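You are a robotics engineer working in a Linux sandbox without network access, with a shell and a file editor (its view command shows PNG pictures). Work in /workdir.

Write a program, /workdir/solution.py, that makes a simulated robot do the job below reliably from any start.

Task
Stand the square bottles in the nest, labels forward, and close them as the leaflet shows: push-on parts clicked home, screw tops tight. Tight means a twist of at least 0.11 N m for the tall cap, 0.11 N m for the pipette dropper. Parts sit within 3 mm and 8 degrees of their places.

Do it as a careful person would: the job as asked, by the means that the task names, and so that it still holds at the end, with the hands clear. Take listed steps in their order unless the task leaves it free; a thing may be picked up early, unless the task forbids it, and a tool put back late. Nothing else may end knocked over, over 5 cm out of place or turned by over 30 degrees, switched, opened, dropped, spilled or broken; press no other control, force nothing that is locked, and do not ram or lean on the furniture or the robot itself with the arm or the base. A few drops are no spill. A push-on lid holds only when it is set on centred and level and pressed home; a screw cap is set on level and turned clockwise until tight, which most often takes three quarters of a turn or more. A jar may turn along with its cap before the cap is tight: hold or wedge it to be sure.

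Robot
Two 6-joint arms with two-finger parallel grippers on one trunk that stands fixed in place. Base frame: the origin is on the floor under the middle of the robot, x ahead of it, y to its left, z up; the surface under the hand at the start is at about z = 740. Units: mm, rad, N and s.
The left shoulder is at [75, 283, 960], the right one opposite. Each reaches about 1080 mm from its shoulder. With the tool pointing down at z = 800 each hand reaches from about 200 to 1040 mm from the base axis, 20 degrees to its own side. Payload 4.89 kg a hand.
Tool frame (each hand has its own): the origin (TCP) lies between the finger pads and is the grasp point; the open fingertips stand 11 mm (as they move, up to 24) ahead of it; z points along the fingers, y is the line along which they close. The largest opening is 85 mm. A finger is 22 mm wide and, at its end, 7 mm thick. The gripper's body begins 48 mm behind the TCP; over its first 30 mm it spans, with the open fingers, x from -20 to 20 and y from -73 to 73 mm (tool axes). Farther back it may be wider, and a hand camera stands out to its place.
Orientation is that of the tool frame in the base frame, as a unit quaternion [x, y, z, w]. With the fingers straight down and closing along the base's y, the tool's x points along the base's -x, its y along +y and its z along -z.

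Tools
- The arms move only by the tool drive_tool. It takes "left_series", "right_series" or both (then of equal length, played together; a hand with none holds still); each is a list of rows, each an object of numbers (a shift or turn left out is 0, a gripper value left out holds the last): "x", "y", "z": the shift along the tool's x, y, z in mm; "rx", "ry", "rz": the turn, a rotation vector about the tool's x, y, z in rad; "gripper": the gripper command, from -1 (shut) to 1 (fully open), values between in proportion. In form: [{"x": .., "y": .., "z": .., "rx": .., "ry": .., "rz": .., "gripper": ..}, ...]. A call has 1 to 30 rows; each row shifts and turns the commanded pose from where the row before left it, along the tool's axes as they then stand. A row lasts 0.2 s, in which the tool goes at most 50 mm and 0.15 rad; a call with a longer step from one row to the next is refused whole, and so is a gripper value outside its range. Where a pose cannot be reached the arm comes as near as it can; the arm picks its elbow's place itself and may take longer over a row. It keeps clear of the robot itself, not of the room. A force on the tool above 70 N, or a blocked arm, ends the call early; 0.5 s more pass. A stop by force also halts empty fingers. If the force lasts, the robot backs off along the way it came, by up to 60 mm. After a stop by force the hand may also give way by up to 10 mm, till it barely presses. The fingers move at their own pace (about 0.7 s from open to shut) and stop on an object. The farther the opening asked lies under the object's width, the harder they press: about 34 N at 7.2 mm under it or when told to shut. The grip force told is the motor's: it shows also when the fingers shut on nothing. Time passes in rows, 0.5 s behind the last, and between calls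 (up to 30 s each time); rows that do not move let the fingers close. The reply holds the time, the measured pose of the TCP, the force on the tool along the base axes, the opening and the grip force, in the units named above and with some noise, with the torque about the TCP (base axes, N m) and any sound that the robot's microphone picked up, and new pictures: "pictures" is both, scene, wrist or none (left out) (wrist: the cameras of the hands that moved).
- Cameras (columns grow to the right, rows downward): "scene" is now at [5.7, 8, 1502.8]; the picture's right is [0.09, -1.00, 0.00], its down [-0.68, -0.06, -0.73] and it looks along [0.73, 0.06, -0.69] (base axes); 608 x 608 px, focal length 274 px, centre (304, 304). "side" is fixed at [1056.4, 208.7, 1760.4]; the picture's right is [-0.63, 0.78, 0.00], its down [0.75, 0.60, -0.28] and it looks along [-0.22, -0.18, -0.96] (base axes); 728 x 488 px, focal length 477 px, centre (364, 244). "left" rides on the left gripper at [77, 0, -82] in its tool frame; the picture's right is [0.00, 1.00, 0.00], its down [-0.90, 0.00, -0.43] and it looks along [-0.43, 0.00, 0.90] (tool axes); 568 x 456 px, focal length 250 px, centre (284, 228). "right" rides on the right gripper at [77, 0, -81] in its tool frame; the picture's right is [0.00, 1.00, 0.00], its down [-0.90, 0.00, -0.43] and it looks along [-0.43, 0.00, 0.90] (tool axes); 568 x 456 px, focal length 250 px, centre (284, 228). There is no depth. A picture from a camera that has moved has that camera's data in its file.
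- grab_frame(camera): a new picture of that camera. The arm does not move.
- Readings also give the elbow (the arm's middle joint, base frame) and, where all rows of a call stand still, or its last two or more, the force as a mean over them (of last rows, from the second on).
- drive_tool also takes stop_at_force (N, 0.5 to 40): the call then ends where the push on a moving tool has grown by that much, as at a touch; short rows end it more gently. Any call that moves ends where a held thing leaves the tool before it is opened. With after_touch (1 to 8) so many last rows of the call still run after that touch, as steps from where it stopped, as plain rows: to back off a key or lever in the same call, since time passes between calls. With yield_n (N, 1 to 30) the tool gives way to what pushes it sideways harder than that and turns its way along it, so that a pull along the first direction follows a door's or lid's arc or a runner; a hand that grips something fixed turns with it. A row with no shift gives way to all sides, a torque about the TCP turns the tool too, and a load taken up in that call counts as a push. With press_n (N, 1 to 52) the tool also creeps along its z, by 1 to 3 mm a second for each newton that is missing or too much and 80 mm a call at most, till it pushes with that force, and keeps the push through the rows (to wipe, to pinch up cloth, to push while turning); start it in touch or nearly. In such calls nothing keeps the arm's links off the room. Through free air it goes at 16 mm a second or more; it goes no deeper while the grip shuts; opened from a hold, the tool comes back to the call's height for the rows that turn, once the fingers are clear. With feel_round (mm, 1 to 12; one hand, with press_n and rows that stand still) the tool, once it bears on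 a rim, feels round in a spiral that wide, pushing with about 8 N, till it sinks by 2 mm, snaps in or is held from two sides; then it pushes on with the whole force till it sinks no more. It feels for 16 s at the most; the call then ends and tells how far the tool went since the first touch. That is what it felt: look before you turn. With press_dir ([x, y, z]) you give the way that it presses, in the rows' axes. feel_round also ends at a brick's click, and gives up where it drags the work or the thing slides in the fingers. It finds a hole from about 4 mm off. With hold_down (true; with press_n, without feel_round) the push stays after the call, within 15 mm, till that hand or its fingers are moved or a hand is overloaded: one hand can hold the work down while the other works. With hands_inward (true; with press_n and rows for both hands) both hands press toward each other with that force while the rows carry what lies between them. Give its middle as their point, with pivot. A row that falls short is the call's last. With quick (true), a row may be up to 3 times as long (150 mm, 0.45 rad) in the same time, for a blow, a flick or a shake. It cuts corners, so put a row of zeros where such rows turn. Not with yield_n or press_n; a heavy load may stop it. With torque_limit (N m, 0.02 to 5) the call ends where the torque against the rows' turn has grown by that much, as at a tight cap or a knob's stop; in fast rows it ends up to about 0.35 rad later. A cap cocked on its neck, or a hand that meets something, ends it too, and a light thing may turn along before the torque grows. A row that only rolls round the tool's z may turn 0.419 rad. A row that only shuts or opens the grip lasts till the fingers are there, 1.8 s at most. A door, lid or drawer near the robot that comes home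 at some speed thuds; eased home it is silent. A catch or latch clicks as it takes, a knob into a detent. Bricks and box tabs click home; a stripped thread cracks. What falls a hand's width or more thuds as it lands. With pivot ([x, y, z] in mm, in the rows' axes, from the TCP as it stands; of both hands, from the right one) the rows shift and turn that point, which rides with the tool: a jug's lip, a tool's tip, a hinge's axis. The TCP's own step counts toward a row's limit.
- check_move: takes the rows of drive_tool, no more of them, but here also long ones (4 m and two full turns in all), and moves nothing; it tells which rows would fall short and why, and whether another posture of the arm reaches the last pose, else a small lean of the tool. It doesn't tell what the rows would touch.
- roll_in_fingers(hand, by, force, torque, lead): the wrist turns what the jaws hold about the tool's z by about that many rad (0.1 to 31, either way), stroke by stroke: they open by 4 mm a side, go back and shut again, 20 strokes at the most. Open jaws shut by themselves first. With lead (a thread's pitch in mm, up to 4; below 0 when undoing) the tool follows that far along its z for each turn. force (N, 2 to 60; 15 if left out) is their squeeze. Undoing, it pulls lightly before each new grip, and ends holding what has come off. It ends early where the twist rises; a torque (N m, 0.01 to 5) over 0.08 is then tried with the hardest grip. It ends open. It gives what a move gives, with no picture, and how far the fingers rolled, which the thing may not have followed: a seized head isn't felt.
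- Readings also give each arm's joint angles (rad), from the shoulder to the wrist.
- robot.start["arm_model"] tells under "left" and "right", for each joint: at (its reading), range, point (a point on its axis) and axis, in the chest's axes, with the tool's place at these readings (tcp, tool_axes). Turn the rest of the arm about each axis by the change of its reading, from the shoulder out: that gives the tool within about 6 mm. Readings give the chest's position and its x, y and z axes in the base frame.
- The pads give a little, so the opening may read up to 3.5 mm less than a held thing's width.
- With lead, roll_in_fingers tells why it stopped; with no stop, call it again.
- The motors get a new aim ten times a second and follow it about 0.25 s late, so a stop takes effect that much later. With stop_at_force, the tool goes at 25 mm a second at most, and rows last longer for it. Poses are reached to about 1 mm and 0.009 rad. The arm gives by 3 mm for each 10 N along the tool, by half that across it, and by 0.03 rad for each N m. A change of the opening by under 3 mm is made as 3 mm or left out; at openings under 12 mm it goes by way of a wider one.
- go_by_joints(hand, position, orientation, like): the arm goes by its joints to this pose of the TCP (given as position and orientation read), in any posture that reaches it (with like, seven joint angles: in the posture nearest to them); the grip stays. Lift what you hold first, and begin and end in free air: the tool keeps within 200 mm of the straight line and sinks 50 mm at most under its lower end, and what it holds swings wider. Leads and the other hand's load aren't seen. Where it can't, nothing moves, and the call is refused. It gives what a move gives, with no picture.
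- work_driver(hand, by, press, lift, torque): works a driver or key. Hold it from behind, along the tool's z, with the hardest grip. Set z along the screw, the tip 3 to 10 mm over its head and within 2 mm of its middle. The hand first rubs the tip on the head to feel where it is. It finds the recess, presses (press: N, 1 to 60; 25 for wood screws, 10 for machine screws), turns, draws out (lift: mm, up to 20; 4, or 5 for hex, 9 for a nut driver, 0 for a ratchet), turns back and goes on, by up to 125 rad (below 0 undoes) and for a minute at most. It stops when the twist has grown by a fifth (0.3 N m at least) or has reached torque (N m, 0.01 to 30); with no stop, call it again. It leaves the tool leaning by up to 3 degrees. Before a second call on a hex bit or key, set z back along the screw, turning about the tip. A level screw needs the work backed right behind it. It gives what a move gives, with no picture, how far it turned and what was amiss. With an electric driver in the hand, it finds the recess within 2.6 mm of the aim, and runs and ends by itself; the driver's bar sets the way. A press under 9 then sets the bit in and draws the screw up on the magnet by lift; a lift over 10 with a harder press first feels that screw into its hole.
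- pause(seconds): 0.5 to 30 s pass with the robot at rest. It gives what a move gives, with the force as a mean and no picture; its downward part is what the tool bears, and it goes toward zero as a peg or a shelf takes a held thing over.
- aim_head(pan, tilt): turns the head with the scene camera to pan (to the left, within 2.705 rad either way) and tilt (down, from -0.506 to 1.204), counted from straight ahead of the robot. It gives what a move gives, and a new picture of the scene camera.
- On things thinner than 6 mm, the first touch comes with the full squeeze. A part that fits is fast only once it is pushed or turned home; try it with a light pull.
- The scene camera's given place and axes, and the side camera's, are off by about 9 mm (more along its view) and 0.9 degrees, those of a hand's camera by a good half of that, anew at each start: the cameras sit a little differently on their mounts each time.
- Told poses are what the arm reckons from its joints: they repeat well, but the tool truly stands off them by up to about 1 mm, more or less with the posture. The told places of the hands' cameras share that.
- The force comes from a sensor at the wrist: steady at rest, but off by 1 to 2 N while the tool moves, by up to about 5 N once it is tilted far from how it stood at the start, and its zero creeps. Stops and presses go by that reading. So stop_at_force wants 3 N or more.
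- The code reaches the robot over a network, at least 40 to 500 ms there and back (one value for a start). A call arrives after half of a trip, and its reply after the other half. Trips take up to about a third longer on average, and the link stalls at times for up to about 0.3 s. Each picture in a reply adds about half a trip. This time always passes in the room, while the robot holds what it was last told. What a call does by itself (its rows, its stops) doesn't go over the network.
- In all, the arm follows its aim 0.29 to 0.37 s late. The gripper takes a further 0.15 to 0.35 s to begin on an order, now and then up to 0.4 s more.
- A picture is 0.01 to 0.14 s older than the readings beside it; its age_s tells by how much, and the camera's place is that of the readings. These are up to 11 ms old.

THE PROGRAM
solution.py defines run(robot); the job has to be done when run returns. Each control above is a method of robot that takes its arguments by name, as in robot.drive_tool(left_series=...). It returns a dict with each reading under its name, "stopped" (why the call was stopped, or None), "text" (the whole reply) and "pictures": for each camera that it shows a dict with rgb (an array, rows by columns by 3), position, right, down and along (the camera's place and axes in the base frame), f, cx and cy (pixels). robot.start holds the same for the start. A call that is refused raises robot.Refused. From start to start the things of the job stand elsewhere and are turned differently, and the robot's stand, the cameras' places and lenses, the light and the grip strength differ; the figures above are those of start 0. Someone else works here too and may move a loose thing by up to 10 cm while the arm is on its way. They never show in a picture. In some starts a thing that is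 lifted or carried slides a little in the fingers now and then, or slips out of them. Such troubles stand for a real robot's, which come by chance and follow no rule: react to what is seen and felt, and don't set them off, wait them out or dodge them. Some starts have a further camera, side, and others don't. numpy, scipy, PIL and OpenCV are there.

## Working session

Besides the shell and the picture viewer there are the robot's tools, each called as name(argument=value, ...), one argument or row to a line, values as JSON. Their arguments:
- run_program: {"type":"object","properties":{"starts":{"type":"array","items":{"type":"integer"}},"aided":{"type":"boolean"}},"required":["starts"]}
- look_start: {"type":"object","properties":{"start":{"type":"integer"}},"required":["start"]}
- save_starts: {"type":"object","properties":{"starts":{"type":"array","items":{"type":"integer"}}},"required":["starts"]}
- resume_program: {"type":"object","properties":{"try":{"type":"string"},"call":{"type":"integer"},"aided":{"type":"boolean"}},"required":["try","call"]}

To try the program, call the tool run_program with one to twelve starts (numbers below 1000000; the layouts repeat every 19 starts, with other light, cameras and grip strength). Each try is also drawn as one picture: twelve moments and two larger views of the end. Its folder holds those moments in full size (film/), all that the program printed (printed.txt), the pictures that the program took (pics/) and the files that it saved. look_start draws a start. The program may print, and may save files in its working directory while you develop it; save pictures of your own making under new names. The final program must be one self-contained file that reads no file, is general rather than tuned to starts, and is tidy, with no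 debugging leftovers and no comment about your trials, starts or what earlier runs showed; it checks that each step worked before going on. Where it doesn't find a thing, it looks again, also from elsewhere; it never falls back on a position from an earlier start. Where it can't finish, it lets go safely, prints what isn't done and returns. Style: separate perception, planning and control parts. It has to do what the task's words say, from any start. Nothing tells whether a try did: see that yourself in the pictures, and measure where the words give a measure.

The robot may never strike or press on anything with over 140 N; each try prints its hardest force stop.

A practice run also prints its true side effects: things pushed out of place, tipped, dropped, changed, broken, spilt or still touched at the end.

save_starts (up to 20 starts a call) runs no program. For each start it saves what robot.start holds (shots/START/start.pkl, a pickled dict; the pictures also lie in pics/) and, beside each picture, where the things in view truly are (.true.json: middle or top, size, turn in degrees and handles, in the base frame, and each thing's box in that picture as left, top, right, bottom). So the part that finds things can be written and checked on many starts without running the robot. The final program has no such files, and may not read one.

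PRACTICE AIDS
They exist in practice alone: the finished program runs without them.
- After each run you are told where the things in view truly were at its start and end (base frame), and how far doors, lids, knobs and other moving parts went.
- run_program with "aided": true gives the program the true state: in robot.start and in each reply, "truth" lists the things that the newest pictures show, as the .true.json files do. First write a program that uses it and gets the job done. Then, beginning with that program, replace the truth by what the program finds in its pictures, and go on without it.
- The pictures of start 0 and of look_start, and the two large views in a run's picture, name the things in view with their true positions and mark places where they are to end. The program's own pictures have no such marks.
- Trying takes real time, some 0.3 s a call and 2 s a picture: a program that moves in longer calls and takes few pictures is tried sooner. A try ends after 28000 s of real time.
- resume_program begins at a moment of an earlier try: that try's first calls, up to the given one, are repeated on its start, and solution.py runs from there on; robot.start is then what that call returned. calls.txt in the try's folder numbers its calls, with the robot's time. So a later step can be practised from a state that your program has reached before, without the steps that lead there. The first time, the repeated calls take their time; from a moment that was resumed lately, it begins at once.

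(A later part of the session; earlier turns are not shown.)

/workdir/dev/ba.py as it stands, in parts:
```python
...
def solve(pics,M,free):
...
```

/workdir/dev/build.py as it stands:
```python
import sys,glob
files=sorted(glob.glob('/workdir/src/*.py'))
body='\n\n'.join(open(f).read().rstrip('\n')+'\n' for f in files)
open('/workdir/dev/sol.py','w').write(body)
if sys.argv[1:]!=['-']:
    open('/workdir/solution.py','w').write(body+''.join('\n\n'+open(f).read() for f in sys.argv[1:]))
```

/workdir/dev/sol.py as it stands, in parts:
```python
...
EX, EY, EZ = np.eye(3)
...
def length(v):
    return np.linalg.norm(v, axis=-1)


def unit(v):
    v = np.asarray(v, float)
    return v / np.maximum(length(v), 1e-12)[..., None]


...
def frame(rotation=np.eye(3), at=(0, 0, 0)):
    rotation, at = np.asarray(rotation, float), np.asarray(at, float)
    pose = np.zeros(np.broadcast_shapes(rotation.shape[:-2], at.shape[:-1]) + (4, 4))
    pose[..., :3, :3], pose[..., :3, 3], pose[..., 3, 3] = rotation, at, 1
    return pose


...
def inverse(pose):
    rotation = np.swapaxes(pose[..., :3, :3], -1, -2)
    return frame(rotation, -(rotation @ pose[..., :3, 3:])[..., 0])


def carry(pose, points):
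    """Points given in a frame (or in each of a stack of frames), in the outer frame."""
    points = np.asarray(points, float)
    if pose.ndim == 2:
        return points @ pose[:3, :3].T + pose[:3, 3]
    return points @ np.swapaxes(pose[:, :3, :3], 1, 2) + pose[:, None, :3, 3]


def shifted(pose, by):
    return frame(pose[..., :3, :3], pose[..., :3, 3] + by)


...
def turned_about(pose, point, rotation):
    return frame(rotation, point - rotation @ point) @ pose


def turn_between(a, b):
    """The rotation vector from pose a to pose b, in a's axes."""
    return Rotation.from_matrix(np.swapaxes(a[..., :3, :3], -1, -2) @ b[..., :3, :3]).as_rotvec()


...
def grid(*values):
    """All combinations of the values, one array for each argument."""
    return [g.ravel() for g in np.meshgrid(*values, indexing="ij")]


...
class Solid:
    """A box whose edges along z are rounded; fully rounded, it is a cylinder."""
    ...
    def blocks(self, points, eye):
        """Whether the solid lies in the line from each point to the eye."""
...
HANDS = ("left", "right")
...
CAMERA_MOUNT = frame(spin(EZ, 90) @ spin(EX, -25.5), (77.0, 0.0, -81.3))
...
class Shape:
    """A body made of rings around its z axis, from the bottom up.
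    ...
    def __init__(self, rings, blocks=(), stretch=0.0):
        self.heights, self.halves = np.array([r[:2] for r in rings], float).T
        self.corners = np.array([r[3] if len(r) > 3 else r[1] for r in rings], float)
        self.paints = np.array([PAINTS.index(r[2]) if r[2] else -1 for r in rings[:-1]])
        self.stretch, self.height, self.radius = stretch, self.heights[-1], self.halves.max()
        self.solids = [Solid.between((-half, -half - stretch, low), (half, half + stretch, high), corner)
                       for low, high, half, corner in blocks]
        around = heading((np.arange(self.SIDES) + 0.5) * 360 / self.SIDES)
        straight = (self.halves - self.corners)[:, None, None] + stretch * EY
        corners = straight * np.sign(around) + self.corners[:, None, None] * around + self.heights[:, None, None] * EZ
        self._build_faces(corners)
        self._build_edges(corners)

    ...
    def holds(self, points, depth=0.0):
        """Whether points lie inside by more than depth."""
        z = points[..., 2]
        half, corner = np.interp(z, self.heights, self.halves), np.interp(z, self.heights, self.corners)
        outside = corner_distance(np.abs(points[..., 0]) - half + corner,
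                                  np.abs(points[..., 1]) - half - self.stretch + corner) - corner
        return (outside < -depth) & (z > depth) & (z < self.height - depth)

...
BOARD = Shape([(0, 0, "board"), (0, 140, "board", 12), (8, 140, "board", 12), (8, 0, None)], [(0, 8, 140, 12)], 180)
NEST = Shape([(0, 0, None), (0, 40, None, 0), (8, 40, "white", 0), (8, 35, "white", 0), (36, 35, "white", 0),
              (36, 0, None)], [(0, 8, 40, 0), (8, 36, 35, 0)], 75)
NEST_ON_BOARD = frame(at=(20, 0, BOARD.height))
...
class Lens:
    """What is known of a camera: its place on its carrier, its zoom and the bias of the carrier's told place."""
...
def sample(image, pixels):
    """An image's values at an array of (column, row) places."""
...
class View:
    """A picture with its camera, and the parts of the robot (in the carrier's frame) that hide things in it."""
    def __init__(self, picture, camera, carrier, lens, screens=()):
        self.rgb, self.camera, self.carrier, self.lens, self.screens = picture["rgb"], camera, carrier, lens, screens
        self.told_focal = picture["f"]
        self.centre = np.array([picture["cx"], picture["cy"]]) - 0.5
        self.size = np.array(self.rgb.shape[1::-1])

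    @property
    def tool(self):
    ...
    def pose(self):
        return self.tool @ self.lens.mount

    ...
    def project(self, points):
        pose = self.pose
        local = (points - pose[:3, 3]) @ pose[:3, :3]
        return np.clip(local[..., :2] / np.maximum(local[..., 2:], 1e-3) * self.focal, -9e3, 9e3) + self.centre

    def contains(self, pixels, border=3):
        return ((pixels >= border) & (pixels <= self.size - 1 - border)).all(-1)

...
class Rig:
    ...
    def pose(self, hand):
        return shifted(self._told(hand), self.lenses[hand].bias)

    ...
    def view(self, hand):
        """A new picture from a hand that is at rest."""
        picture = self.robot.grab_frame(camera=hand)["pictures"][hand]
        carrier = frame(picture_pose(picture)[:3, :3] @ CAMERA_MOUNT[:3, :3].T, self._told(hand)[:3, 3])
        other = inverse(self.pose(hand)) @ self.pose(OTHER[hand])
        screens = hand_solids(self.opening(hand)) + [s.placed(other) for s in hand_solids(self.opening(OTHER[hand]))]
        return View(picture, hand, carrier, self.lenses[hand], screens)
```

```bash
cd /workdir; cat > dev/data.py <<'E'
import pickle,glob,time
from sol import *
np.set_printoptions(suppress=True,precision=2,linewidth=220)
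STARTS=[0,1,3,5,6,7,9,10,13,14,15]
def load(s,run='008'):
    L=pickle.load(open(f'/workdir/runs/{run}_start{s}/log.pkl','rb'));lens={h:Lens(CAMERA_MOUNT) for h in HANDS};V=[];T={}
    for l in L:
        if l[0]=='err': continue
        d=l[1];v=View(dict(rgb=d['rgb'],f=d['told_focal'],cx=284,cy=228),d['camera'],d['carrier'],lens[d['camera']],[Solid(*a) for a in d['screens']])
        v.tag=l[0];v.truth={t['name'].replace(' square',''):t for t in l[2]};T.update(v.truth);V.append(v)
    return V,lens,T,pickle.load(open(f'/workdir/runs/{run}_start{s}/start.pkl','rb'))
E
cat > dev/t3.py <<'E'
from data import *
for s in STARTS:
    V,lens,T,S=load(s);b=np.array([*T['closure trial board']['centre'][:2],740])
    for h in HANDS:
        o=[]
        for v in V:
            if v.camera!=h: continue
            r=[]
            for xs,ys,z in((np.arange(-120,121,20),np.arange(-300,301,20),8),(np.r_[-160,170:400:20],np.arange(-100,400,20),0),([-8,48],np.arange(-100,101,10),44)):
                x,y=grid(xs,ys);P=b+np.c_[x,y,0*x+z];uv=v.project(P);ok=v.contains(uv)&(uv[:,1]<270)
                r.append(np.median(sample(v.rgb,uv[ok]),0) if ok.sum()>15 else np.full(3,np.nan))
            o.append(r)
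        o=np.array(o);print(s,h[0],*[f'{np.nanmin(o[:,k],0).astype(int)}-{np.nanmax(o[:,k],0).astype(int)}' for k in range(3)],'t/b',np.nanmin(o[:,1,1]/o[:,0,1]).round(2),np.nanmax(o[:,1,1]/o[:,0,1]).round(2))
E
python3 dev/t3.py 2>/dev/null
```

```text
0 l [204 177 116]-[254 236 159] [88 89 90]-[113 113 115] [228 225 216]-[255 255 255] t/b 0.44 0.56
0 r [172 154 110]-[251 230 167] [75 78 85]-[114 119 126] [228 227 224]-[255 254 255] t/b 0.43 0.61
1 l [174 156 107]-[235 220 152] [78 81 83]-[101 105 107] [201 183 141]-[243 247 249] t/b 0.44 0.58
1 r [196 170 107]-[254 247 170] [84 84 83]-[125 124 122] [246 238 222]-[255 255 255] t/b 0.45 0.55
3 l [167 144  93]-[216 190 127] [63 63 64]-[92 92 93] [177 164 151]-[232 224 217] t/b 0.39 0.55
3 r [151 130  87]-[218 191 129] [79 79 79]-[99 97 97] [198 189 178]-[239 232 226] t/b 0.45 0.52
5 l [210 173 110]-[255 245 160] [91 87 84]-[124 118 115] [255 238 229]-[255 255 255] t/b 0.43 0.68
5 r [200 189 132]-[241 231 162] [ 92 100 104]-[110 119 125] [209 220 224]-[255 255 255] t/b 0.48 0.58
6 l [190 154  98]-[254 219 152] [83 77 79]-[119 112 115] [254 238 225]-[255 255 247] t/b 0.42 0.54
6 r [186 160 112]-[254 224 155] [88 88 91]-[116 115 120] [239 209 189]-[255 255 254] t/b 0.48 0.56
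7 l [140 126  82]-[235 214 208] [72 75 81]-[215 215 212] [214 215 215]-[255 255 255] t/b 0.44 1.04
7 r [183 154  98]-[250 211 140] [80 77 77]-[122 110 107] [220 205 189]-[255 255 251] t/b 0.45 0.67
9 l [164 155 106]-[220 207 142] [71 77 80]-[ 90  97 102] [169 165 129]-[254 255 250] t/b 0.44 0.57
9 r [208 189 127]-[255 250 177] [ 98 103 109]-[117 123 129] [176 167 145]-[255 255 255] t/b 0.48 0.53
10 l [176 163 109]-[242 222 154] [79 84 89]-[100 106 112] [229 227 224]-[254 253 249] t/b 0.44 0.49
10 r [175 174 128]-[254 255 206] [73 85 97]-[116 135 153] [209 221 186]-[254 255 255] t/b 0.44 0.6
13 l [193 172 113]-[253 233 160] [74 77 81]-[159 155 136] [181 174 153]-[255 255 255] t/b 0.39 0.67
13 r [165 148  95]-[223 208 143] [74 76 77]-[93 97 98] [195 194 189]-[216 217 213] t/b 0.45 0.54
14 l [179 151  97]-[254 238 166] [88 86 88]-[124 120 123] [217 204 185]-[242 236 235] t/b 0.44 0.64
14 r [172 150 100]-[230 209 152] [73 72 74]-[101 101 105] [206 207 205]-[231 233 233] t/b 0.43 0.52
15 l [163 145 102]-[206 183 167] [61 62 68]-[81 82 90] [200 196 198]-[232 228 227] t/b 0.43 0.48
15 r [170 151 109]-[254 240 180] [71 73 80]-[120 123 135] [208 204 208]-[255 255 255] t/b 0.46 0.52
```

```bash
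cd /workdir; cat > src/c3_fitting.py <<'E'
# ======================================================================================================
# Perception: fitting the outlines of models to edges in pictures
# ======================================================================================================

def hidden(view, points, solids=()):
    """Whether the grippers or any of the solids stand between the points and the camera."""
    eye, to_tool = view.eye, inverse(view.tool)
    result = np.zeros(len(points), bool)
    for group, pts, at in ((solids, points, eye), (view.screens, carry(to_tool, points), carry(to_tool, eye))):
        for solid in group:
            result |= solid.blocks(pts, at)
    return result


def outline(view, shape, pose, solids=(), spacing=2.0):
    """Visible points of a shape's silhouette and paint borders.

    Gives the points in the shape's frame, their outward normals in the picture, the paints on their inner and outer
    side (-1 for whatever lies behind) and the share of a full sample that each stands for.
    """
    eye = carry(inverse(pose), view.eye)
    facing = (((eye - shape.face_centres) * shape.face_normals).sum(1) > 0)[shape.edge_faces]
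    faces = np.where(facing[:, :1], shape.edge_faces, shape.edge_faces[:, ::-1])
    paints, rim = shape.face_paints[faces], facing[:, 0] != facing[:, 1]
    border = facing.all(1) & (paints[:, 0] != paints[:, 1]) & (paints[:, 1] >= 0)
    ends = view.project(carry(pose, shape.edge_ends))
    spans = np.minimum(length(ends[:, 1] - ends[:, 0]), 700) / spacing
    counts = np.where((rim | border) & (paints[:, 0] >= 0) & (spans > 0.02), np.ceil(spans), 0).astype(int)
    edge = np.repeat(np.arange(len(counts)), counts)
    along = (np.arange(len(edge)) - (np.cumsum(counts) - counts)[edge] + 0.5) / counts[edge]
    tangent = shape.edge_ends[edge, 1] - shape.edge_ends[edge, 0]
    points = shape.edge_ends[edge, 0] + along[:, None] * tangent
    pixels = view.project(carry(pose, points))
    normals = unit((view.project(carry(pose, points + 0.1 * unit(tangent))) - pixels)[:, ::-1] * [1, -1])
    inner = view.project(carry(pose, points + 0.1 * unit(shape.face_centres[faces[edge, 0]] - points))) - pixels
    normals *= -np.sign((normals * inner).sum(1))[:, None]
    rays = points + np.geomspace(1, 70, 14)[:, None, None] * unit(eye - points)
    keep = view.contains(pixels, 5) & ~shape.holds(rays, 0.15).any(0)
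    world, camera = carry(pose, points[keep]), view.pose
    aside = 2.5 * (normals[keep] @ camera[:3, :2].T) * length(world - view.eye)[:, None] / view.focal
    world = world + 3 * unit(view.eye - world)
    keep[keep] = ~hidden(view, np.vstack([world + aside, world - aside]), solids).reshape(2, -1).any(0)
    paints = np.stack([paints[edge, 0], np.where(rim[edge], -1, paints[edge, 1])], 1)
    return points[keep], normals[keep], paints[keep], (spans[edge] / counts[edge])[keep]


class Edges:
    """The edges that a picture shows within some reach (in pixels) of a shape's outline."""

    STEP = 0.5

    def __init__(self, view, shape, pose, reach, solids=(), spacing=2.0):
        self.view = view
        self.points, self.normals, paints, self.shares = outline(view, shape, pose, solids, spacing)
        pixels = view.project(carry(pose, self.points))
        steps = np.arange(-reach - 2, reach + 2.01, self.STEP)
        lines = pixels[:, None] + steps[:, None] * self.normals[:, None]
        colours = sample(view.smooth, lines)
        slope = length(colours[:, 2:] - colours[:, :-2])
        before, here, after = slope[:, 2:-4], slope[:, 3:-3], slope[:, 4:-2]
        inner, outer = view.paint_at(lines, paints[:, :1]), view.paint_at(lines, paints[:, 1:])
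        outer = np.where(paints[:, 1:] < 0, 1 - inner, outer)
        worth = (0.1 + 0.9 * inner[:, :-8]) * (0.1 + 0.9 * outer[:, 8:]) * here ** 2 / (here ** 2 + 7.0 ** 2)
        worth *= (here >= before) & (here > after)
        best = (worth * np.sqrt(here) * np.exp(-0.5 * (steps[4:-4] / reach) ** 2)).argmax(1)
        at = np.arange(len(best)), best
        peak = 0.5 * (after[at] - before[at]) / np.maximum(2 * here[at] - before[at] - after[at], 1e-6)
        self.places = (pixels * self.normals).sum(1) + steps[4:-4][best] + self.STEP * np.clip(peak, -0.5, 0.5)
        self.worth = worth[at]

    def misfit(self, pose):
        """How far, in pixels, each edge lies outside the outline at this pose."""
        return self.places - (self.view.project(carry(pose, self.points)) * self.normals).sum(1)


def improve(misfit, weights, values, spreads, scale, rounds=3):
    """Robust Gauss-Newton steps. The values are drawn toward zero, each as its spread allows."""
    spreads = np.asarray(spreads, float)
    for _ in range(rounds):
        errors = misfit(values)
        slopes = np.stack([(misfit(values + step) - errors) / 1e-3 for step in 1e-3 * np.eye(len(values))], 1)
        robust = weights / (1 + (errors / scale) ** 2) ** 2
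        normal = slopes.T @ (robust[:, None] * slopes) + np.diag(spreads ** -2)
        values = values - np.linalg.solve(normal, slopes.T @ (robust * errors) + values / spreads ** 2)
    return values


def nudged(pose, values, about, axes=np.eye(3)):
    """A pose shifted by three values (mm) along the axes and turned by three more (degrees) about a point."""
    rotation = Rotation.from_rotvec(axes @ np.radians(values[3:6])).as_matrix()
    return shifted(turned_about(pose, about, rotation), axes @ values[:3])


def fit_pose(views, shape, pose, spreads, reaches=(5, 3, 2), solids=(), axes=np.eye(3), spacing=2.0):
    """The pose at which the shape's outline fits the views, and the share of the outline that edges then bear out.

    The spreads tell how far the pose may be off along and about the axes.
    """
    about = carry(pose, (0, 0, shape.height / 2))
    values, support = np.zeros(7), 0.0
    for reach in reaches:
        found = [Edges(view, shape, nudged(pose, values, about, axes), reach, solids, spacing) for view in views]
        shares, worth = np.concatenate([e.shares for e in found]), np.concatenate([e.worth for e in found])
        if shares.sum() < 5:
            return pose, 0.0

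        def misfit(v):
            moved = nudged(pose, v, about, axes)
            return np.concatenate([edges.misfit(moved) for edges in found]) - v[6]

        values = improve(misfit, 2 * shares * worth, values, [*spreads, 0.3], max(0.45 * reach, 0.9))
        support = np.average(np.exp(-0.5 * (misfit(values) / 0.8) ** 2) * np.minimum(3 * worth, 1), weights=shares)
    return nudged(pose, values, about, axes), support


def calibrate(views, board, solids, reaches):
    """Adjusts the lens of one hand's views till the board and the nest fit in all of them; gives the board's pose."""
    lens = views[0].lens
    offset = inverse(CAMERA_MOUNT) @ lens.mount
    values = np.concatenate([offset[:3, 3], np.degrees(turn_between(CAMERA_MOUNT, lens.mount)),
                             [100 * (lens.zoom - 1)], np.zeros(14)])
    spreads = [4, 4, 8, .6, .6, .6] + [.4] + [20, 20, 3, .03, .03, 3] + [3, 3, .05, .01, .01, 1] + [.3, .3]

    def poses(v):
        lens.mount, lens.zoom = CAMERA_MOUNT @ nudged(np.eye(4), v[:6], np.zeros(3)), 1 + v[6] / 100
        moved = nudged(board, v[7:13], board[:3, 3])
        return moved, nudged(moved @ NEST_ON_BOARD, v[13:19], board[:3, 3])

    for reach in reaches:
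        now = poses(values)
        found = [(k, Edges(view, shape, now[k], reach, solids, 6)) for view in views
                 for k, shape in enumerate((BOARD_TOP, NEST))]

        def misfit(v):
            moved = poses(v)
            return np.concatenate([edges.misfit(moved[k]) - v[19 + k] for k, edges in found])

        weights = np.concatenate([edges.shares * edges.worth for _, edges in found])
        values = improve(misfit, weights, values, spreads, max(0.4 * reach, 0.7))
    calibrate.debug = values, misfit(values), weights, found
    return poses(values)[0]
E
python3 - <<'E'
s=open('src/b_models.py').read()
s=s.replace("NEST = Shape(","BOARD_TOP = Shape([(0, 0, None), (0, 140, None, 12), (8, 140, \"board\", 12), (8, 0, None)], stretch=180)\nNEST = Shape(",1)
s=s.replace("straight = (self.halves - self.corners)[:, None, None] + stretch * EY","straight = (self.halves - self.corners)[:, None, None] * (EX + EY) + stretch * EY")
open('src/b_models.py','w').write(s)
s=open('src/c1_camera.py').read()
s=s.replace("""        self.size = np.array(self.rgb.shape[1::-1])
""","""        self.size = np.array(self.rgb.shape[1::-1])
        self.smooth = cv2.GaussianBlur(self.rgb.astype(np.float32), (0, 0), 0.6)
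""")
open('src/c1_camera.py','w').write(s)
E
python3 dev/build.py -
cat > dev/t4.py <<'E'
from data import *
import sol
def paint_at(v,px,p):
    c=sample(v.smooth,px);y=(c[...,0]+c[...,1]-2*c[...,2])/(c.sum(-1)+20);L=c.mean(-1)
    return np.where(p==0,(y>0.15)&(L>90),(y<0.13)&(L>110))*1.0
if not hasattr(View,'paint_at'): View.paint_at=paint_at
out={}
for s in STARTS:
    V,lens,T,S=load(s);b=np.array([*T['closure trial board']['centre'][:2],740])
    for h in HANDS:
        t=time.time()
        B=calibrate([v for v in V if v.camera==h and v.tag in('up','high')],frame(at=b+[8,-8,0]),[],(14,10,6,3))
        B=calibrate([v for v in V if v.camera==h and v.tag in('up','high','low')],B,[],(6,3,2,2))
        x,e,w,f=calibrate.debug
        print(s,h[0],x[:7],'board',B[:3,3]-b,np.degrees(turn_between(np.eye(4),B)),'nest',x[[13,14,18]],x[19:],'res %.2f'%np.median(abs(e[w>.5])),'%.1fs'%(time.time()-t))
        out[s,h]=(lens[h].mount,lens[h].zoom,b-B[:3,3])
pickle.dump(out,open('dev/cals.pkl','wb'))
E
python3 dev/t4.py
```

```text
0 l [ 2.87 -2.34 11.95  0.25 -0.56 -0.18  0.24] board [-0.06 -0.36  0.14] [-0.   -0.01 -0.  ] nest [ 0.08 -0.58  0.02] [-0.16 -0.35] res 0.17 0.5s
0 r [-1.51  4.31  6.43  0.3  -0.17  0.46 -0.17] board [ 0.01 -0.27  0.38] [ 0.02 -0.01 -0.  ] nest [ 0.06  0.79 -0.07] [-0.   -0.19] res 0.19 0.5s
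1 l [ 3.71  0.39 -8.14  0.45  0.01 -0.18  0.07] board [-0.29 -0.57 -0.29] [-0.03 -0.01 -0.05] nest [ 0.09 -0.72  0.06] [-0.02 -0.3 ] res 0.14 0.4s
1 r [ 4.66  1.1   6.79  0.62 -0.25 -0.08  0.03] board [-1.24 -0.26 -1.55] [-0.03  0.04 -0.01] nest [ 0.18  0.66 -0.08] [ 0.04 -0.22] res 0.18 0.4s
3 l [3.68 3.59 9.51 0.05 0.44 0.12 0.14] board [-0.35 -0.12  0.21] [-0.01  0.01 -0.  ] nest [-0.04 -0.87 -0.01] [ 0.12 -0.37] res 0.15 0.4s
3 r [-0.53 -2.33 -3.49 -0.22 -0.33 -0.16 -0.04] board [ 0.4  -1.32 -0.33] [-0.01 -0.01 -0.08] nest [ 0.12  0.85 -0.05] [-0.15 -0.49] res 0.16 0.4s
5 l [-1.17  1.67 -5.16  0.04  0.18  0.35  0.27] board [ 0.12 -0.38 -0.11] [-0.03 -0.02 -0.  ] nest [-0.01 -0.67  0.02] [-0.05 -0.28] res 0.15 0.4s
5 r [ 1.37 -0.49  4.8   0.34 -0.52  0.22  0.05] board [-0.31 -0.19 -2.2 ] [-0.01 -0.    0.02] nest [ 0.12  1.21 -0.02] [-0.08 -0.45] res 0.15 0.5s
6 l [-0.62  5.39 -3.03  0.24  0.2  -0.27  0.29] board [-0.13 -0.87 -0.74] [-0.04  0.   -0.05] nest [ 0.01 -0.72  0.04] [-0.06 -0.29] res 0.17 0.5s
6 r [ 2.34  5.4  -8.71  0.34 -0.09 -0.63 -0.03] board [-0.17 -0.57 -0.28] [-0.01  0.   -0.02] nest [ 0.01  0.8  -0.1 ] [-0.1  -0.29] res 0.16 0.4s
7 l [ 5.11  0.74  1.64  0.49 -0.02 -0.21  0.04] board [-0.22 -0.14 -0.37] [-0.01 -0.   -0.02] nest [ 0.14 -1.01 -0.03] [-0.01 -0.44] res 0.11 0.4s
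7 r [-6.08  0.85  1.63  0.49  0.22 -0.29  0.09] board [-0.36 -1.06 -1.09] [-0.01 -0.01 -0.  ] nest [0.07 0.06 0.01] [-0.07 -0.44] res 0.16 0.5s
9 l [  1.32  -0.75 -11.29   0.22   0.14   0.27   0.21] board [-0.16 -0.29 -0.21] [ 0.   -0.01  0.04] nest [-0.03 -0.37  0.08] [-0.13 -0.34] res 0.17 0.5s
9 r [-2.92 -5.12  9.35  0.55 -0.27 -0.47  0.03] board [-0.5  -0.59 -0.98] [-0.01  0.   -0.03] nest [0.29 0.03 0.  ] [-0.22 -0.38] res 0.18 0.4s
10 l [ 2.77  0.56 -1.13  0.06 -0.28  0.09  0.23] board [ 0.19  0.32 -0.8 ] [-0.   -0.    0.02] nest [-0.07 -0.94  0.02] [-0.05 -0.37] res 0.13 0.5s
10 r [ 4.7  -6.92 -3.12  0.01  0.32  0.43 -0.01] board [-0.19  0.26 -0.36] [ 0.01 -0.01  0.06] nest [0.49 0.32 0.02] [0.12 0.22] res 0.12 0.5s
13 l [-0.63 -5.63 -4.9   0.25  0.05 -0.17  0.29] board [ 0.91 -1.01  0.31] [-0.07 -0.03 -0.  ] nest [-0.16 -0.19  0.03] [-0.02 -0.15] res 0.18 0.5s
13 r [ 0.39 -2.96  5.27  0.01 -0.22 -0.15 -0.09] board [-0.1  -1.05 -0.1 ] [-0.02  0.   -0.07] nest [0.22 0.97 0.01] [-0.16 -0.46] res 0.19 0.5s
14 l [-8.98  1.81 -4.09 -0.01  0.57  0.23  0.29] board [ 0.25 -0.27 -0.76] [ 0.01 -0.01 -0.04] nest [-0.02 -0.23  0.08] [-0.14 -0.34] res 0.17 0.4s
14 r [ 0.86 -1.42 -3.23 -0.1   0.1  -0.13  0.35] board [ 0.46 -0.38  0.18] [ 0.01 -0.02 -0.04] nest [ 0.08 -0.06 -0.06] [-0.21 -0.41] res 0.18 0.5s
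15 l [ 3.1  -0.86  0.52 -0.09 -0.31 -0.51  0.25] board [-0.37 -0.37 -0.72] [-0.    0.01 -0.05] nest [ 0.   -0.91  0.  ] [ 0.16 -0.31] res 0.11 0.4s
15 r [-1.28 -0.8  -1.27 -0.08  0.17 -0.37  0.16] board [ 0.25 -0.35 -0.04] [-0.   -0.02  0.02] nest [ 0.05 -0.46 -0.04] [-0.11 -0.47] res 0.15 0.5s
```

```bash
cd /workdir && ls && ls src dev runs && wc -l src/*.py && cat src/a_geometry.py src/b_models.py
```

```text
dev
pics
runs
shots
solution.py
src
start0
dev:
ba.py
base0.py
build.py
c1.py
c2.py
c3.py
cal18.pkl
cals.pkl
data.py
meas.py
mont.py
sol.py
t2.py
t3.py
t4.py
t_kin.py
tab.py
x_collect.py

runs:
002_start1
003_start0
004_start18
005_start18
006_start1
007_start1
008_start0
008_start1
008_start10
008_start11
008_start13
008_start14
008_start15
008_start3
008_start5
008_start6
008_start7
008_start9

src:
a_geometry.py
b_models.py
c1_camera.py
c3_fitting.py
d_planning.py
e_control.py
  144 src/a_geometry.py
  152 src/b_models.py
   66 src/c1_camera.py
  141 src/c3_fitting.py
  206 src/d_planning.py
   80 src/e_control.py
  789 total
"""Closure trial: stand three square bottles in their nest and close them as the leaflet shows.

The file has six parts: geometry, the models of the things, perception, planning, control and the job.
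Lengths are in mm, forces in N; poses are 4 x 4 matrices in the robot's base frame.
"""
import heapq
import itertools
from dataclasses import dataclass
from functools import lru_cache

import cv2
import numpy as np
from scipy.spatial.transform import Rotation


# ======================================================================================================
# Geometry
# ======================================================================================================

EX, EY, EZ = np.eye(3)
TOOL_DOWN = np.diag([-1.0, 1.0, -1.0])


def length(v):
    return np.linalg.norm(v, axis=-1)


def unit(v):
    v = np.asarray(v, float)
    return v / np.maximum(length(v), 1e-12)[..., None]


def spin(axis, degrees):
    """Rotation matrices about an axis."""
    return Rotation.from_rotvec(np.radians(degrees)[..., None] * np.asarray(axis, float)).as_matrix()


def heading(degrees):
    """Level unit vectors."""
    a = np.radians(degrees)
    return np.stack([np.cos(a), np.sin(a), 0 * a], -1)


def angle_between(a, b):
    return np.degrees(np.arccos(np.clip((unit(a) * unit(b)).sum(-1), -1, 1)))


def frame(rotation=np.eye(3), at=(0, 0, 0)):
    rotation, at = np.asarray(rotation, float), np.asarray(at, float)
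    pose = np.zeros(np.broadcast_shapes(rotation.shape[:-2], at.shape[:-1]) + (4, 4))
    pose[..., :3, :3], pose[..., :3, 3], pose[..., 3, 3] = rotation, at, 1
    return pose


def axes_from(z, x_hint):
    """Rotations with the given z axis, whose x axis lies as near as it can to the hint."""
    z = unit(z)
    y = unit(np.cross(z, x_hint))
    return np.stack(np.broadcast_arrays(np.cross(y, z), y, z), -1)


def inverse(pose):
    rotation = np.swapaxes(pose[..., :3, :3], -1, -2)
    return frame(rotation, -(rotation @ pose[..., :3, 3:])[..., 0])


def carry(pose, points):
    """Points given in a frame (or in each of a stack of frames), in the outer frame."""
    points = np.asarray(points, float)
    if pose.ndim == 2:
        return points @ pose[:3, :3].T + pose[:3, 3]
    return points @ np.swapaxes(pose[:, :3, :3], 1, 2) + pose[:, None, :3, 3]


def shifted(pose, by):
    return frame(pose[..., :3, :3], pose[..., :3, 3] + by)


def backed(pose, by):
    """A tool pose drawn back along its fingers."""
    return shifted(pose, -by * pose[..., :3, 2])


def turned_about(pose, point, rotation):
    return frame(rotation, point - rotation @ point) @ pose


def turn_between(a, b):
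    """The rotation vector from pose a to pose b, in a's axes."""
    return Rotation.from_matrix(np.swapaxes(a[..., :3, :3], -1, -2) @ b[..., :3, :3]).as_rotvec()


def blend(a, b, shares):
    """Poses on the straight way from a to b."""
    shares = np.asarray(shares, float)[:, None]
    rotation = a[:3, :3] @ Rotation.from_rotvec(shares * turn_between(a, b)).as_matrix()
    return frame(rotation, a[:3, 3] + shares * (b[:3, 3] - a[:3, 3]))


def grid(*values):
    """All combinations of the values, one array for each argument."""
    return [g.ravel() for g in np.meshgrid(*values, indexing="ij")]


def corner_distance(a, b):
    """Signed distance to the quadrant in which both a and b are negative."""
    return np.hypot(np.maximum(a, 0), np.maximum(b, 0)) + np.minimum(np.maximum(a, b), 0)


@dataclass
class Solid:
    """A box whose edges along z are rounded; fully rounded, it is a cylinder."""
    pose: np.ndarray
    half: tuple
    corner: float = 0.0

    @staticmethod
    def between(low, high, corner=0.0):
        low, high = np.array(low, float), np.array(high, float)
        return Solid(frame(at=(low + high) / 2), tuple(abs(high - low) / 2), corner)

    def placed(self, pose):
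        return Solid(pose @ self.pose, self.half, self.corner)

    def grown(self, by):
        return Solid(self.pose, tuple(h + by for h in self.half), self.corner + by)

    def distance(self, points):
        q = np.abs((points - self.pose[:3, 3]) @ self.pose[:3, :3]) - self.half
        return corner_distance(corner_distance(q[..., 0] + self.corner, q[..., 1] + self.corner) - self.corner,
                               q[..., 2])

    def blocks(self, points, eye):
        """Whether the solid lies in the line from each point to the eye."""
        start = (points - self.pose[:3, 3]) @ self.pose[:3, :3]
        way = (eye - points) @ self.pose[:3, :3] + 1e-9
        ends = (-start + np.multiply.outer([-1, 1], self.half)[:, None]) / way
        first, last = np.maximum(ends.min(0).max(-1), 0), np.minimum(ends.max(0).min(-1), 1)
        hit = first < last
        if self.corner > 3 and hit.any():
            shares = np.linspace(first[hit], last[hit], 9)[..., None]
            start = np.broadcast_to(start, way.shape)
            hit[hit] = self.distance(carry(self.pose, start[hit] + shares * way[hit])).min(0) < 1e-6
        return hit
# ======================================================================================================
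# Models: the hand, the things of the job and their surroundings
# ======================================================================================================

HANDS = ("left", "right")
OTHER = {"left": "right", "right": "left"}
FULL_OPENING = 85.0
PAD_HALF_WIDTH, PAD_THICKNESS, PAD_LENGTH = 11.0, 7.5, 37.5
CAMERA_MOUNT = frame(spin(EZ, 90) @ spin(EX, -25.5), (77.0, 0.0, -81.3))


def fingertip(opening):
    """How far the fingertips stand ahead of the TCP."""
    return np.interp(opening, [0, 14, 21, 29, 37, 45, 55, 70, 85], [23.8, 24.2, 24, 23.5, 22.8, 21.8, 20, 16.4, 10.9])


@lru_cache(maxsize=None)
def hand_balls(opening):
    """Centres (in the tool frame) and radii of balls that cover the gripper and its camera."""
    tip, inner = fingertip(opening), opening / 2
    knuckle, heel = np.array([inner + 8, tip - 44]), np.array([inner + 25, tip - 50])
    crank = np.array([60 + 0.04 * opening, -64 - 0.26 * opening])
    balls = []
    for side in (-1, 1):
        balls += [(x, side * (inner + 3.75), z, 3.75) for x in (-7.3, 0, 7.3) for z in tip - np.linspace(3.7, 35, 6)]
        balls += [(x, side * y, tip, 0) for x in (-11, 0, 11) for y in (inner, inner + PAD_THICKNESS)]
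        balls += [(x, side * y, z, 7.5) for x in (-12, 0, 12) for y, z in np.linspace(knuckle, (13, -77), 5)[:-1]]
        balls += [(x, side * y, z, 9) for x in (-7, 7) for y, z in np.linspace(heel, crank, 4)]
    balls += [(x, y, -62, 14) for x in (-8, 8) for y in (-14, 0, 14)]
    balls += [(0, y, -88, 33) for y in (-12, 12)]
    balls += [(0, 0, z, 41) for z in np.linspace(-115, -265, 7)]
    balls += [(82, y, -98, 20) for y in (-5, 5)] + [(58, 0, -108, 18)]
    balls = np.array(balls, float)
    return balls[:, :3], balls[:, 3]


def hand_solids(opening):
    """Boxes (in the tool frame) for the parts of the gripper that hide things from a camera."""
    tip, inner = fingertip(opening), opening / 2
    solids = [Solid.between((-21, -30, -75), (21, 30, -47)), Solid.between((-39, -39, -300), (39, 39, -75), 39)]
    for side in (-1, 1):
        solids += [Solid.between((-11, side * inner, tip - 38), (11, side * (inner + PAD_THICKNESS), tip)),
                   Solid.between((-8, side * (inner + 7), tip - 40), (8, side * (inner + 13), tip - 5))]
        knuckle, heel = (0, side * (inner + 8), tip - 44), (0, side * (inner + 25), tip - 50)
        crank = (0, side * (60 + 0.04 * opening), -64 - 0.26 * opening)
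        for a, b, half_width in ((knuckle, (0, side * 13, -77), 19.5), (knuckle, heel, 14), (heel, crank, 14)):
            a, b = np.array(a), np.array(b)
            solids.append(Solid(frame(axes_from(b - a, EX), (a + b) / 2), (half_width, 7, length(b - a) / 2 + 6)))
    return solids


class Shape:
    """A body made of rings around its z axis, from the bottom up.

    A ring is (height, half width, paint of the band that follows) and is a circle, unless a fourth number
    gives the radius of its corners. `stretch` draws all rings out along y.
    """

    SIDES = 32

    def __init__(self, rings, blocks=(), stretch=0.0):
        self.heights, self.halves = np.array([r[:2] for r in rings], float).T
        self.corners = np.array([r[3] if len(r) > 3 else r[1] for r in rings], float)
        self.paints = np.array([PAINTS.index(r[2]) if r[2] else -1 for r in rings[:-1]])
        self.stretch, self.height, self.radius = stretch, self.heights[-1], self.halves.max()
        self.solids = [Solid.between((-half, -half - stretch, low), (half, half + stretch, high), corner)
                       for low, high, half, corner in blocks]
        around = heading((np.arange(self.SIDES) + 0.5) * 360 / self.SIDES)
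        straight = (self.halves - self.corners)[:, None, None] * (EX + EY) + stretch * EY
        corners = straight * np.sign(around) + self.corners[:, None, None] * around + self.heights[:, None, None] * EZ
        self._build_faces(corners)
        self._build_edges(corners)

    def _build_faces(self, corners):
        following = np.roll(corners, -1, 1)
        self.quads = np.stack([corners[:-1], following[:-1], following[1:], corners[1:]], 2).reshape(-1, 4, 3)
        areas = np.cross(self.quads[:, 2] - self.quads[:, 0], self.quads[:, 3] - self.quads[:, 1]) / 2
        self.face_centres, self.face_normals, self.face_areas = self.quads.mean(1), unit(areas), length(areas)
        self.face_paints = np.repeat(self.paints, self.SIDES)

    def _build_edges(self, corners):
        faces = np.arange(len(self.quads)).reshape(-1, self.SIDES)
        upright = (corners[:-1], corners[1:], faces, np.roll(faces, 1, 1))
        level = (corners[1:-1], np.roll(corners, -1, 1)[1:-1], faces[:-1], faces[1:])
        self.edge_ends = np.concatenate([np.stack(e[:2], 2).reshape(-1, 2, 3) for e in (upright, level)])
        self.edge_faces = np.concatenate([np.stack(e[2:], 2).reshape(-1, 2) for e in (upright, level)])

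    def holds(self, points, depth=0.0):
        """Whether points lie inside by more than depth."""
        z = points[..., 2]
        half, corner = np.interp(z, self.heights, self.halves), np.interp(z, self.heights, self.corners)
        outside = corner_distance(np.abs(points[..., 0]) - half + corner,
                                  np.abs(points[..., 1]) - half - self.stretch + corner) - corner
        return (outside < -depth) & (z > depth) & (z < self.height - depth)

    @lru_cache(maxsize=None)
    def skin(self, count):
        """Points spread evenly over the surface, with their normals and paints."""
        shares = (np.arange(count) + 0.5) / count
        faces = np.searchsorted(np.cumsum(self.face_areas) / self.face_areas.sum(), shares)
        s, t = (np.arange(count)[:, None] * 0.618034) % 1, (np.arange(count)[:, None] * 0.754878) % 1
        a, b, c, d = np.swapaxes(self.quads[faces], 0, 1)
        return (a + t * (b - a)) * (1 - s) + (d + t * (c - d)) * s, self.face_normals[faces], self.face_paints[faces]


PAINTS = ("board", "table", "mat", "white", "black", "amber", "blue", "green", "red", "gold", "steel", "hole")


def bottle_shape(paint):
    return Shape([(0, 0, paint), (0, 16.8, paint, 3.5), (1.5, 18.3, paint, 5), (59, 18.3, paint, 5),
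                  (63, 17, paint, 7), (68, 12.5, paint, 10.5), (70, 10.7, paint), (86, 10.7, paint),
                  (86, 7.8, None), (86, 0, None)], [(0, 66, 18.5, 5), (66, 86, 11, 11)])


SHAPES = {
    "amber bottle": bottle_shape("amber"),
    "blue bottle": bottle_shape("blue"),
    "green bottle": bottle_shape("green"),
    "drip insert": Shape([(0, 0, "white"), (0, 5.7, "white"), (2.5, 7.5, "white"), (11, 7.5, "white"),
                          (11, 10.5, "white"), (13.4, 10.5, "white"), (13.4, 6.5, "white"), (21.5, 6.5, "white"),
                          (26, 2.3, "white"), (26, 0, None)],
                         [(0, 11, 7.5, 7.5), (11, 13.4, 10.5, 10.5), (13.4, 26, 6.5, 6.5)]),
    "tall cap": Shape([(0, 0, None), (0, 12, "black"), (0, 14.4, "black"), (32, 14.4, "black"), (33, 13.4, "black"),
                       (33, 0, None)], [(0, 33, 14.5, 14.5)]),
    "pour spout": Shape([(0, 0, "black"), (0, 5.7, "black"), (2.5, 7.5, "black"), (16, 7.5, "steel"),
                         (16, 12.4, "steel"), (26, 12.4, "steel"), (26, 4.8, "steel"), (59, 2.9, "steel"),
                         (60, 2, "steel"), (60, 0, None)],
                        [(0, 16, 7.5, 7.5), (16, 26, 12.5, 12.5), (26, 60, 4.5, 4.5)]),
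    "dust cap": Shape([(0, 0, None), (0, 4.5, "red"), (0, 7.3, "red"), (17.5, 7.3, "red"), (19, 6, "red"),
                       (19, 0, None)], [(0, 19, 7.4, 7.4)]),
    "pipette dropper": Shape([(0, 0, "white"), (0, 1.7, "white"), (10, 3.7, "white"), (51, 3.7, None),
                              (51, 12, "gold"), (51, 14.3, "gold"), (70, 14.3, "gold"), (72, 12.5, "gold"),
                              (72, 7, "black"), (86, 7, "black"), (91, 5.5, "black"), (94, 3.3, "black"),
                              (95, 0, None)], [(0, 51, 3.7, 3.7), (51, 72, 14.5, 14.5), (72, 95, 7, 7)]),
}
BOTTLES = ("amber bottle", "blue bottle", "green bottle")

# The board's frame lies on the table under its middle, with x toward its front; the nest's lies under the nest.
BOARD = Shape([(0, 0, "board"), (0, 140, "board", 12), (8, 140, "board", 12), (8, 0, None)], [(0, 8, 140, 12)], 180)
BOARD_TOP = Shape([(0, 0, None), (0, 140, None, 12), (8, 140, "board", 12), (8, 0, None)], stretch=180)
NEST = Shape([(0, 0, None), (0, 40, None, 0), (8, 40, "white", 0), (8, 35, "white", 0), (36, 35, "white", 0),
              (36, 0, None)], [(0, 8, 40, 0), (8, 36, 35, 0)], 75)
NEST_ON_BOARD = frame(at=(20, 0, BOARD.height))
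POCKETS = {name: frame(at=(0, y, 8)) for name, y in zip(BOTTLES, (-75, 0, 75))}
HOLDERS = [Solid.between((x - r, y - r, 8), (x + r, y + r, 8 + h), r)
           for x, y, r, h in ((0, 170, 12.5, 17), (75, 170, 12.5, 12), (-80, 210, 14, 52))]
TABLE = Solid.between((-400, -640, -200), (420, 500, 0))
SIDE_BENCH = [Solid.between((-420, 452, -200), (900, 1200, 168)), Solid.between((-330, 470, 160), (350, 1000, 250))]

# The leaflet's frame lies under the middle of its foot, with x toward the reader.
LEAFLET_LEAN, LEAFLET_FACE_LENGTH, LEAFLET_HALF_WIDTH, LEAFLET_HALF_DEPTH = 35.0, 322.0, 210.0, 96.5
LEAFLET_FACE = frame(spin(EY, -LEAFLET_LEAN), (LEAFLET_HALF_DEPTH, 0, 0))
```

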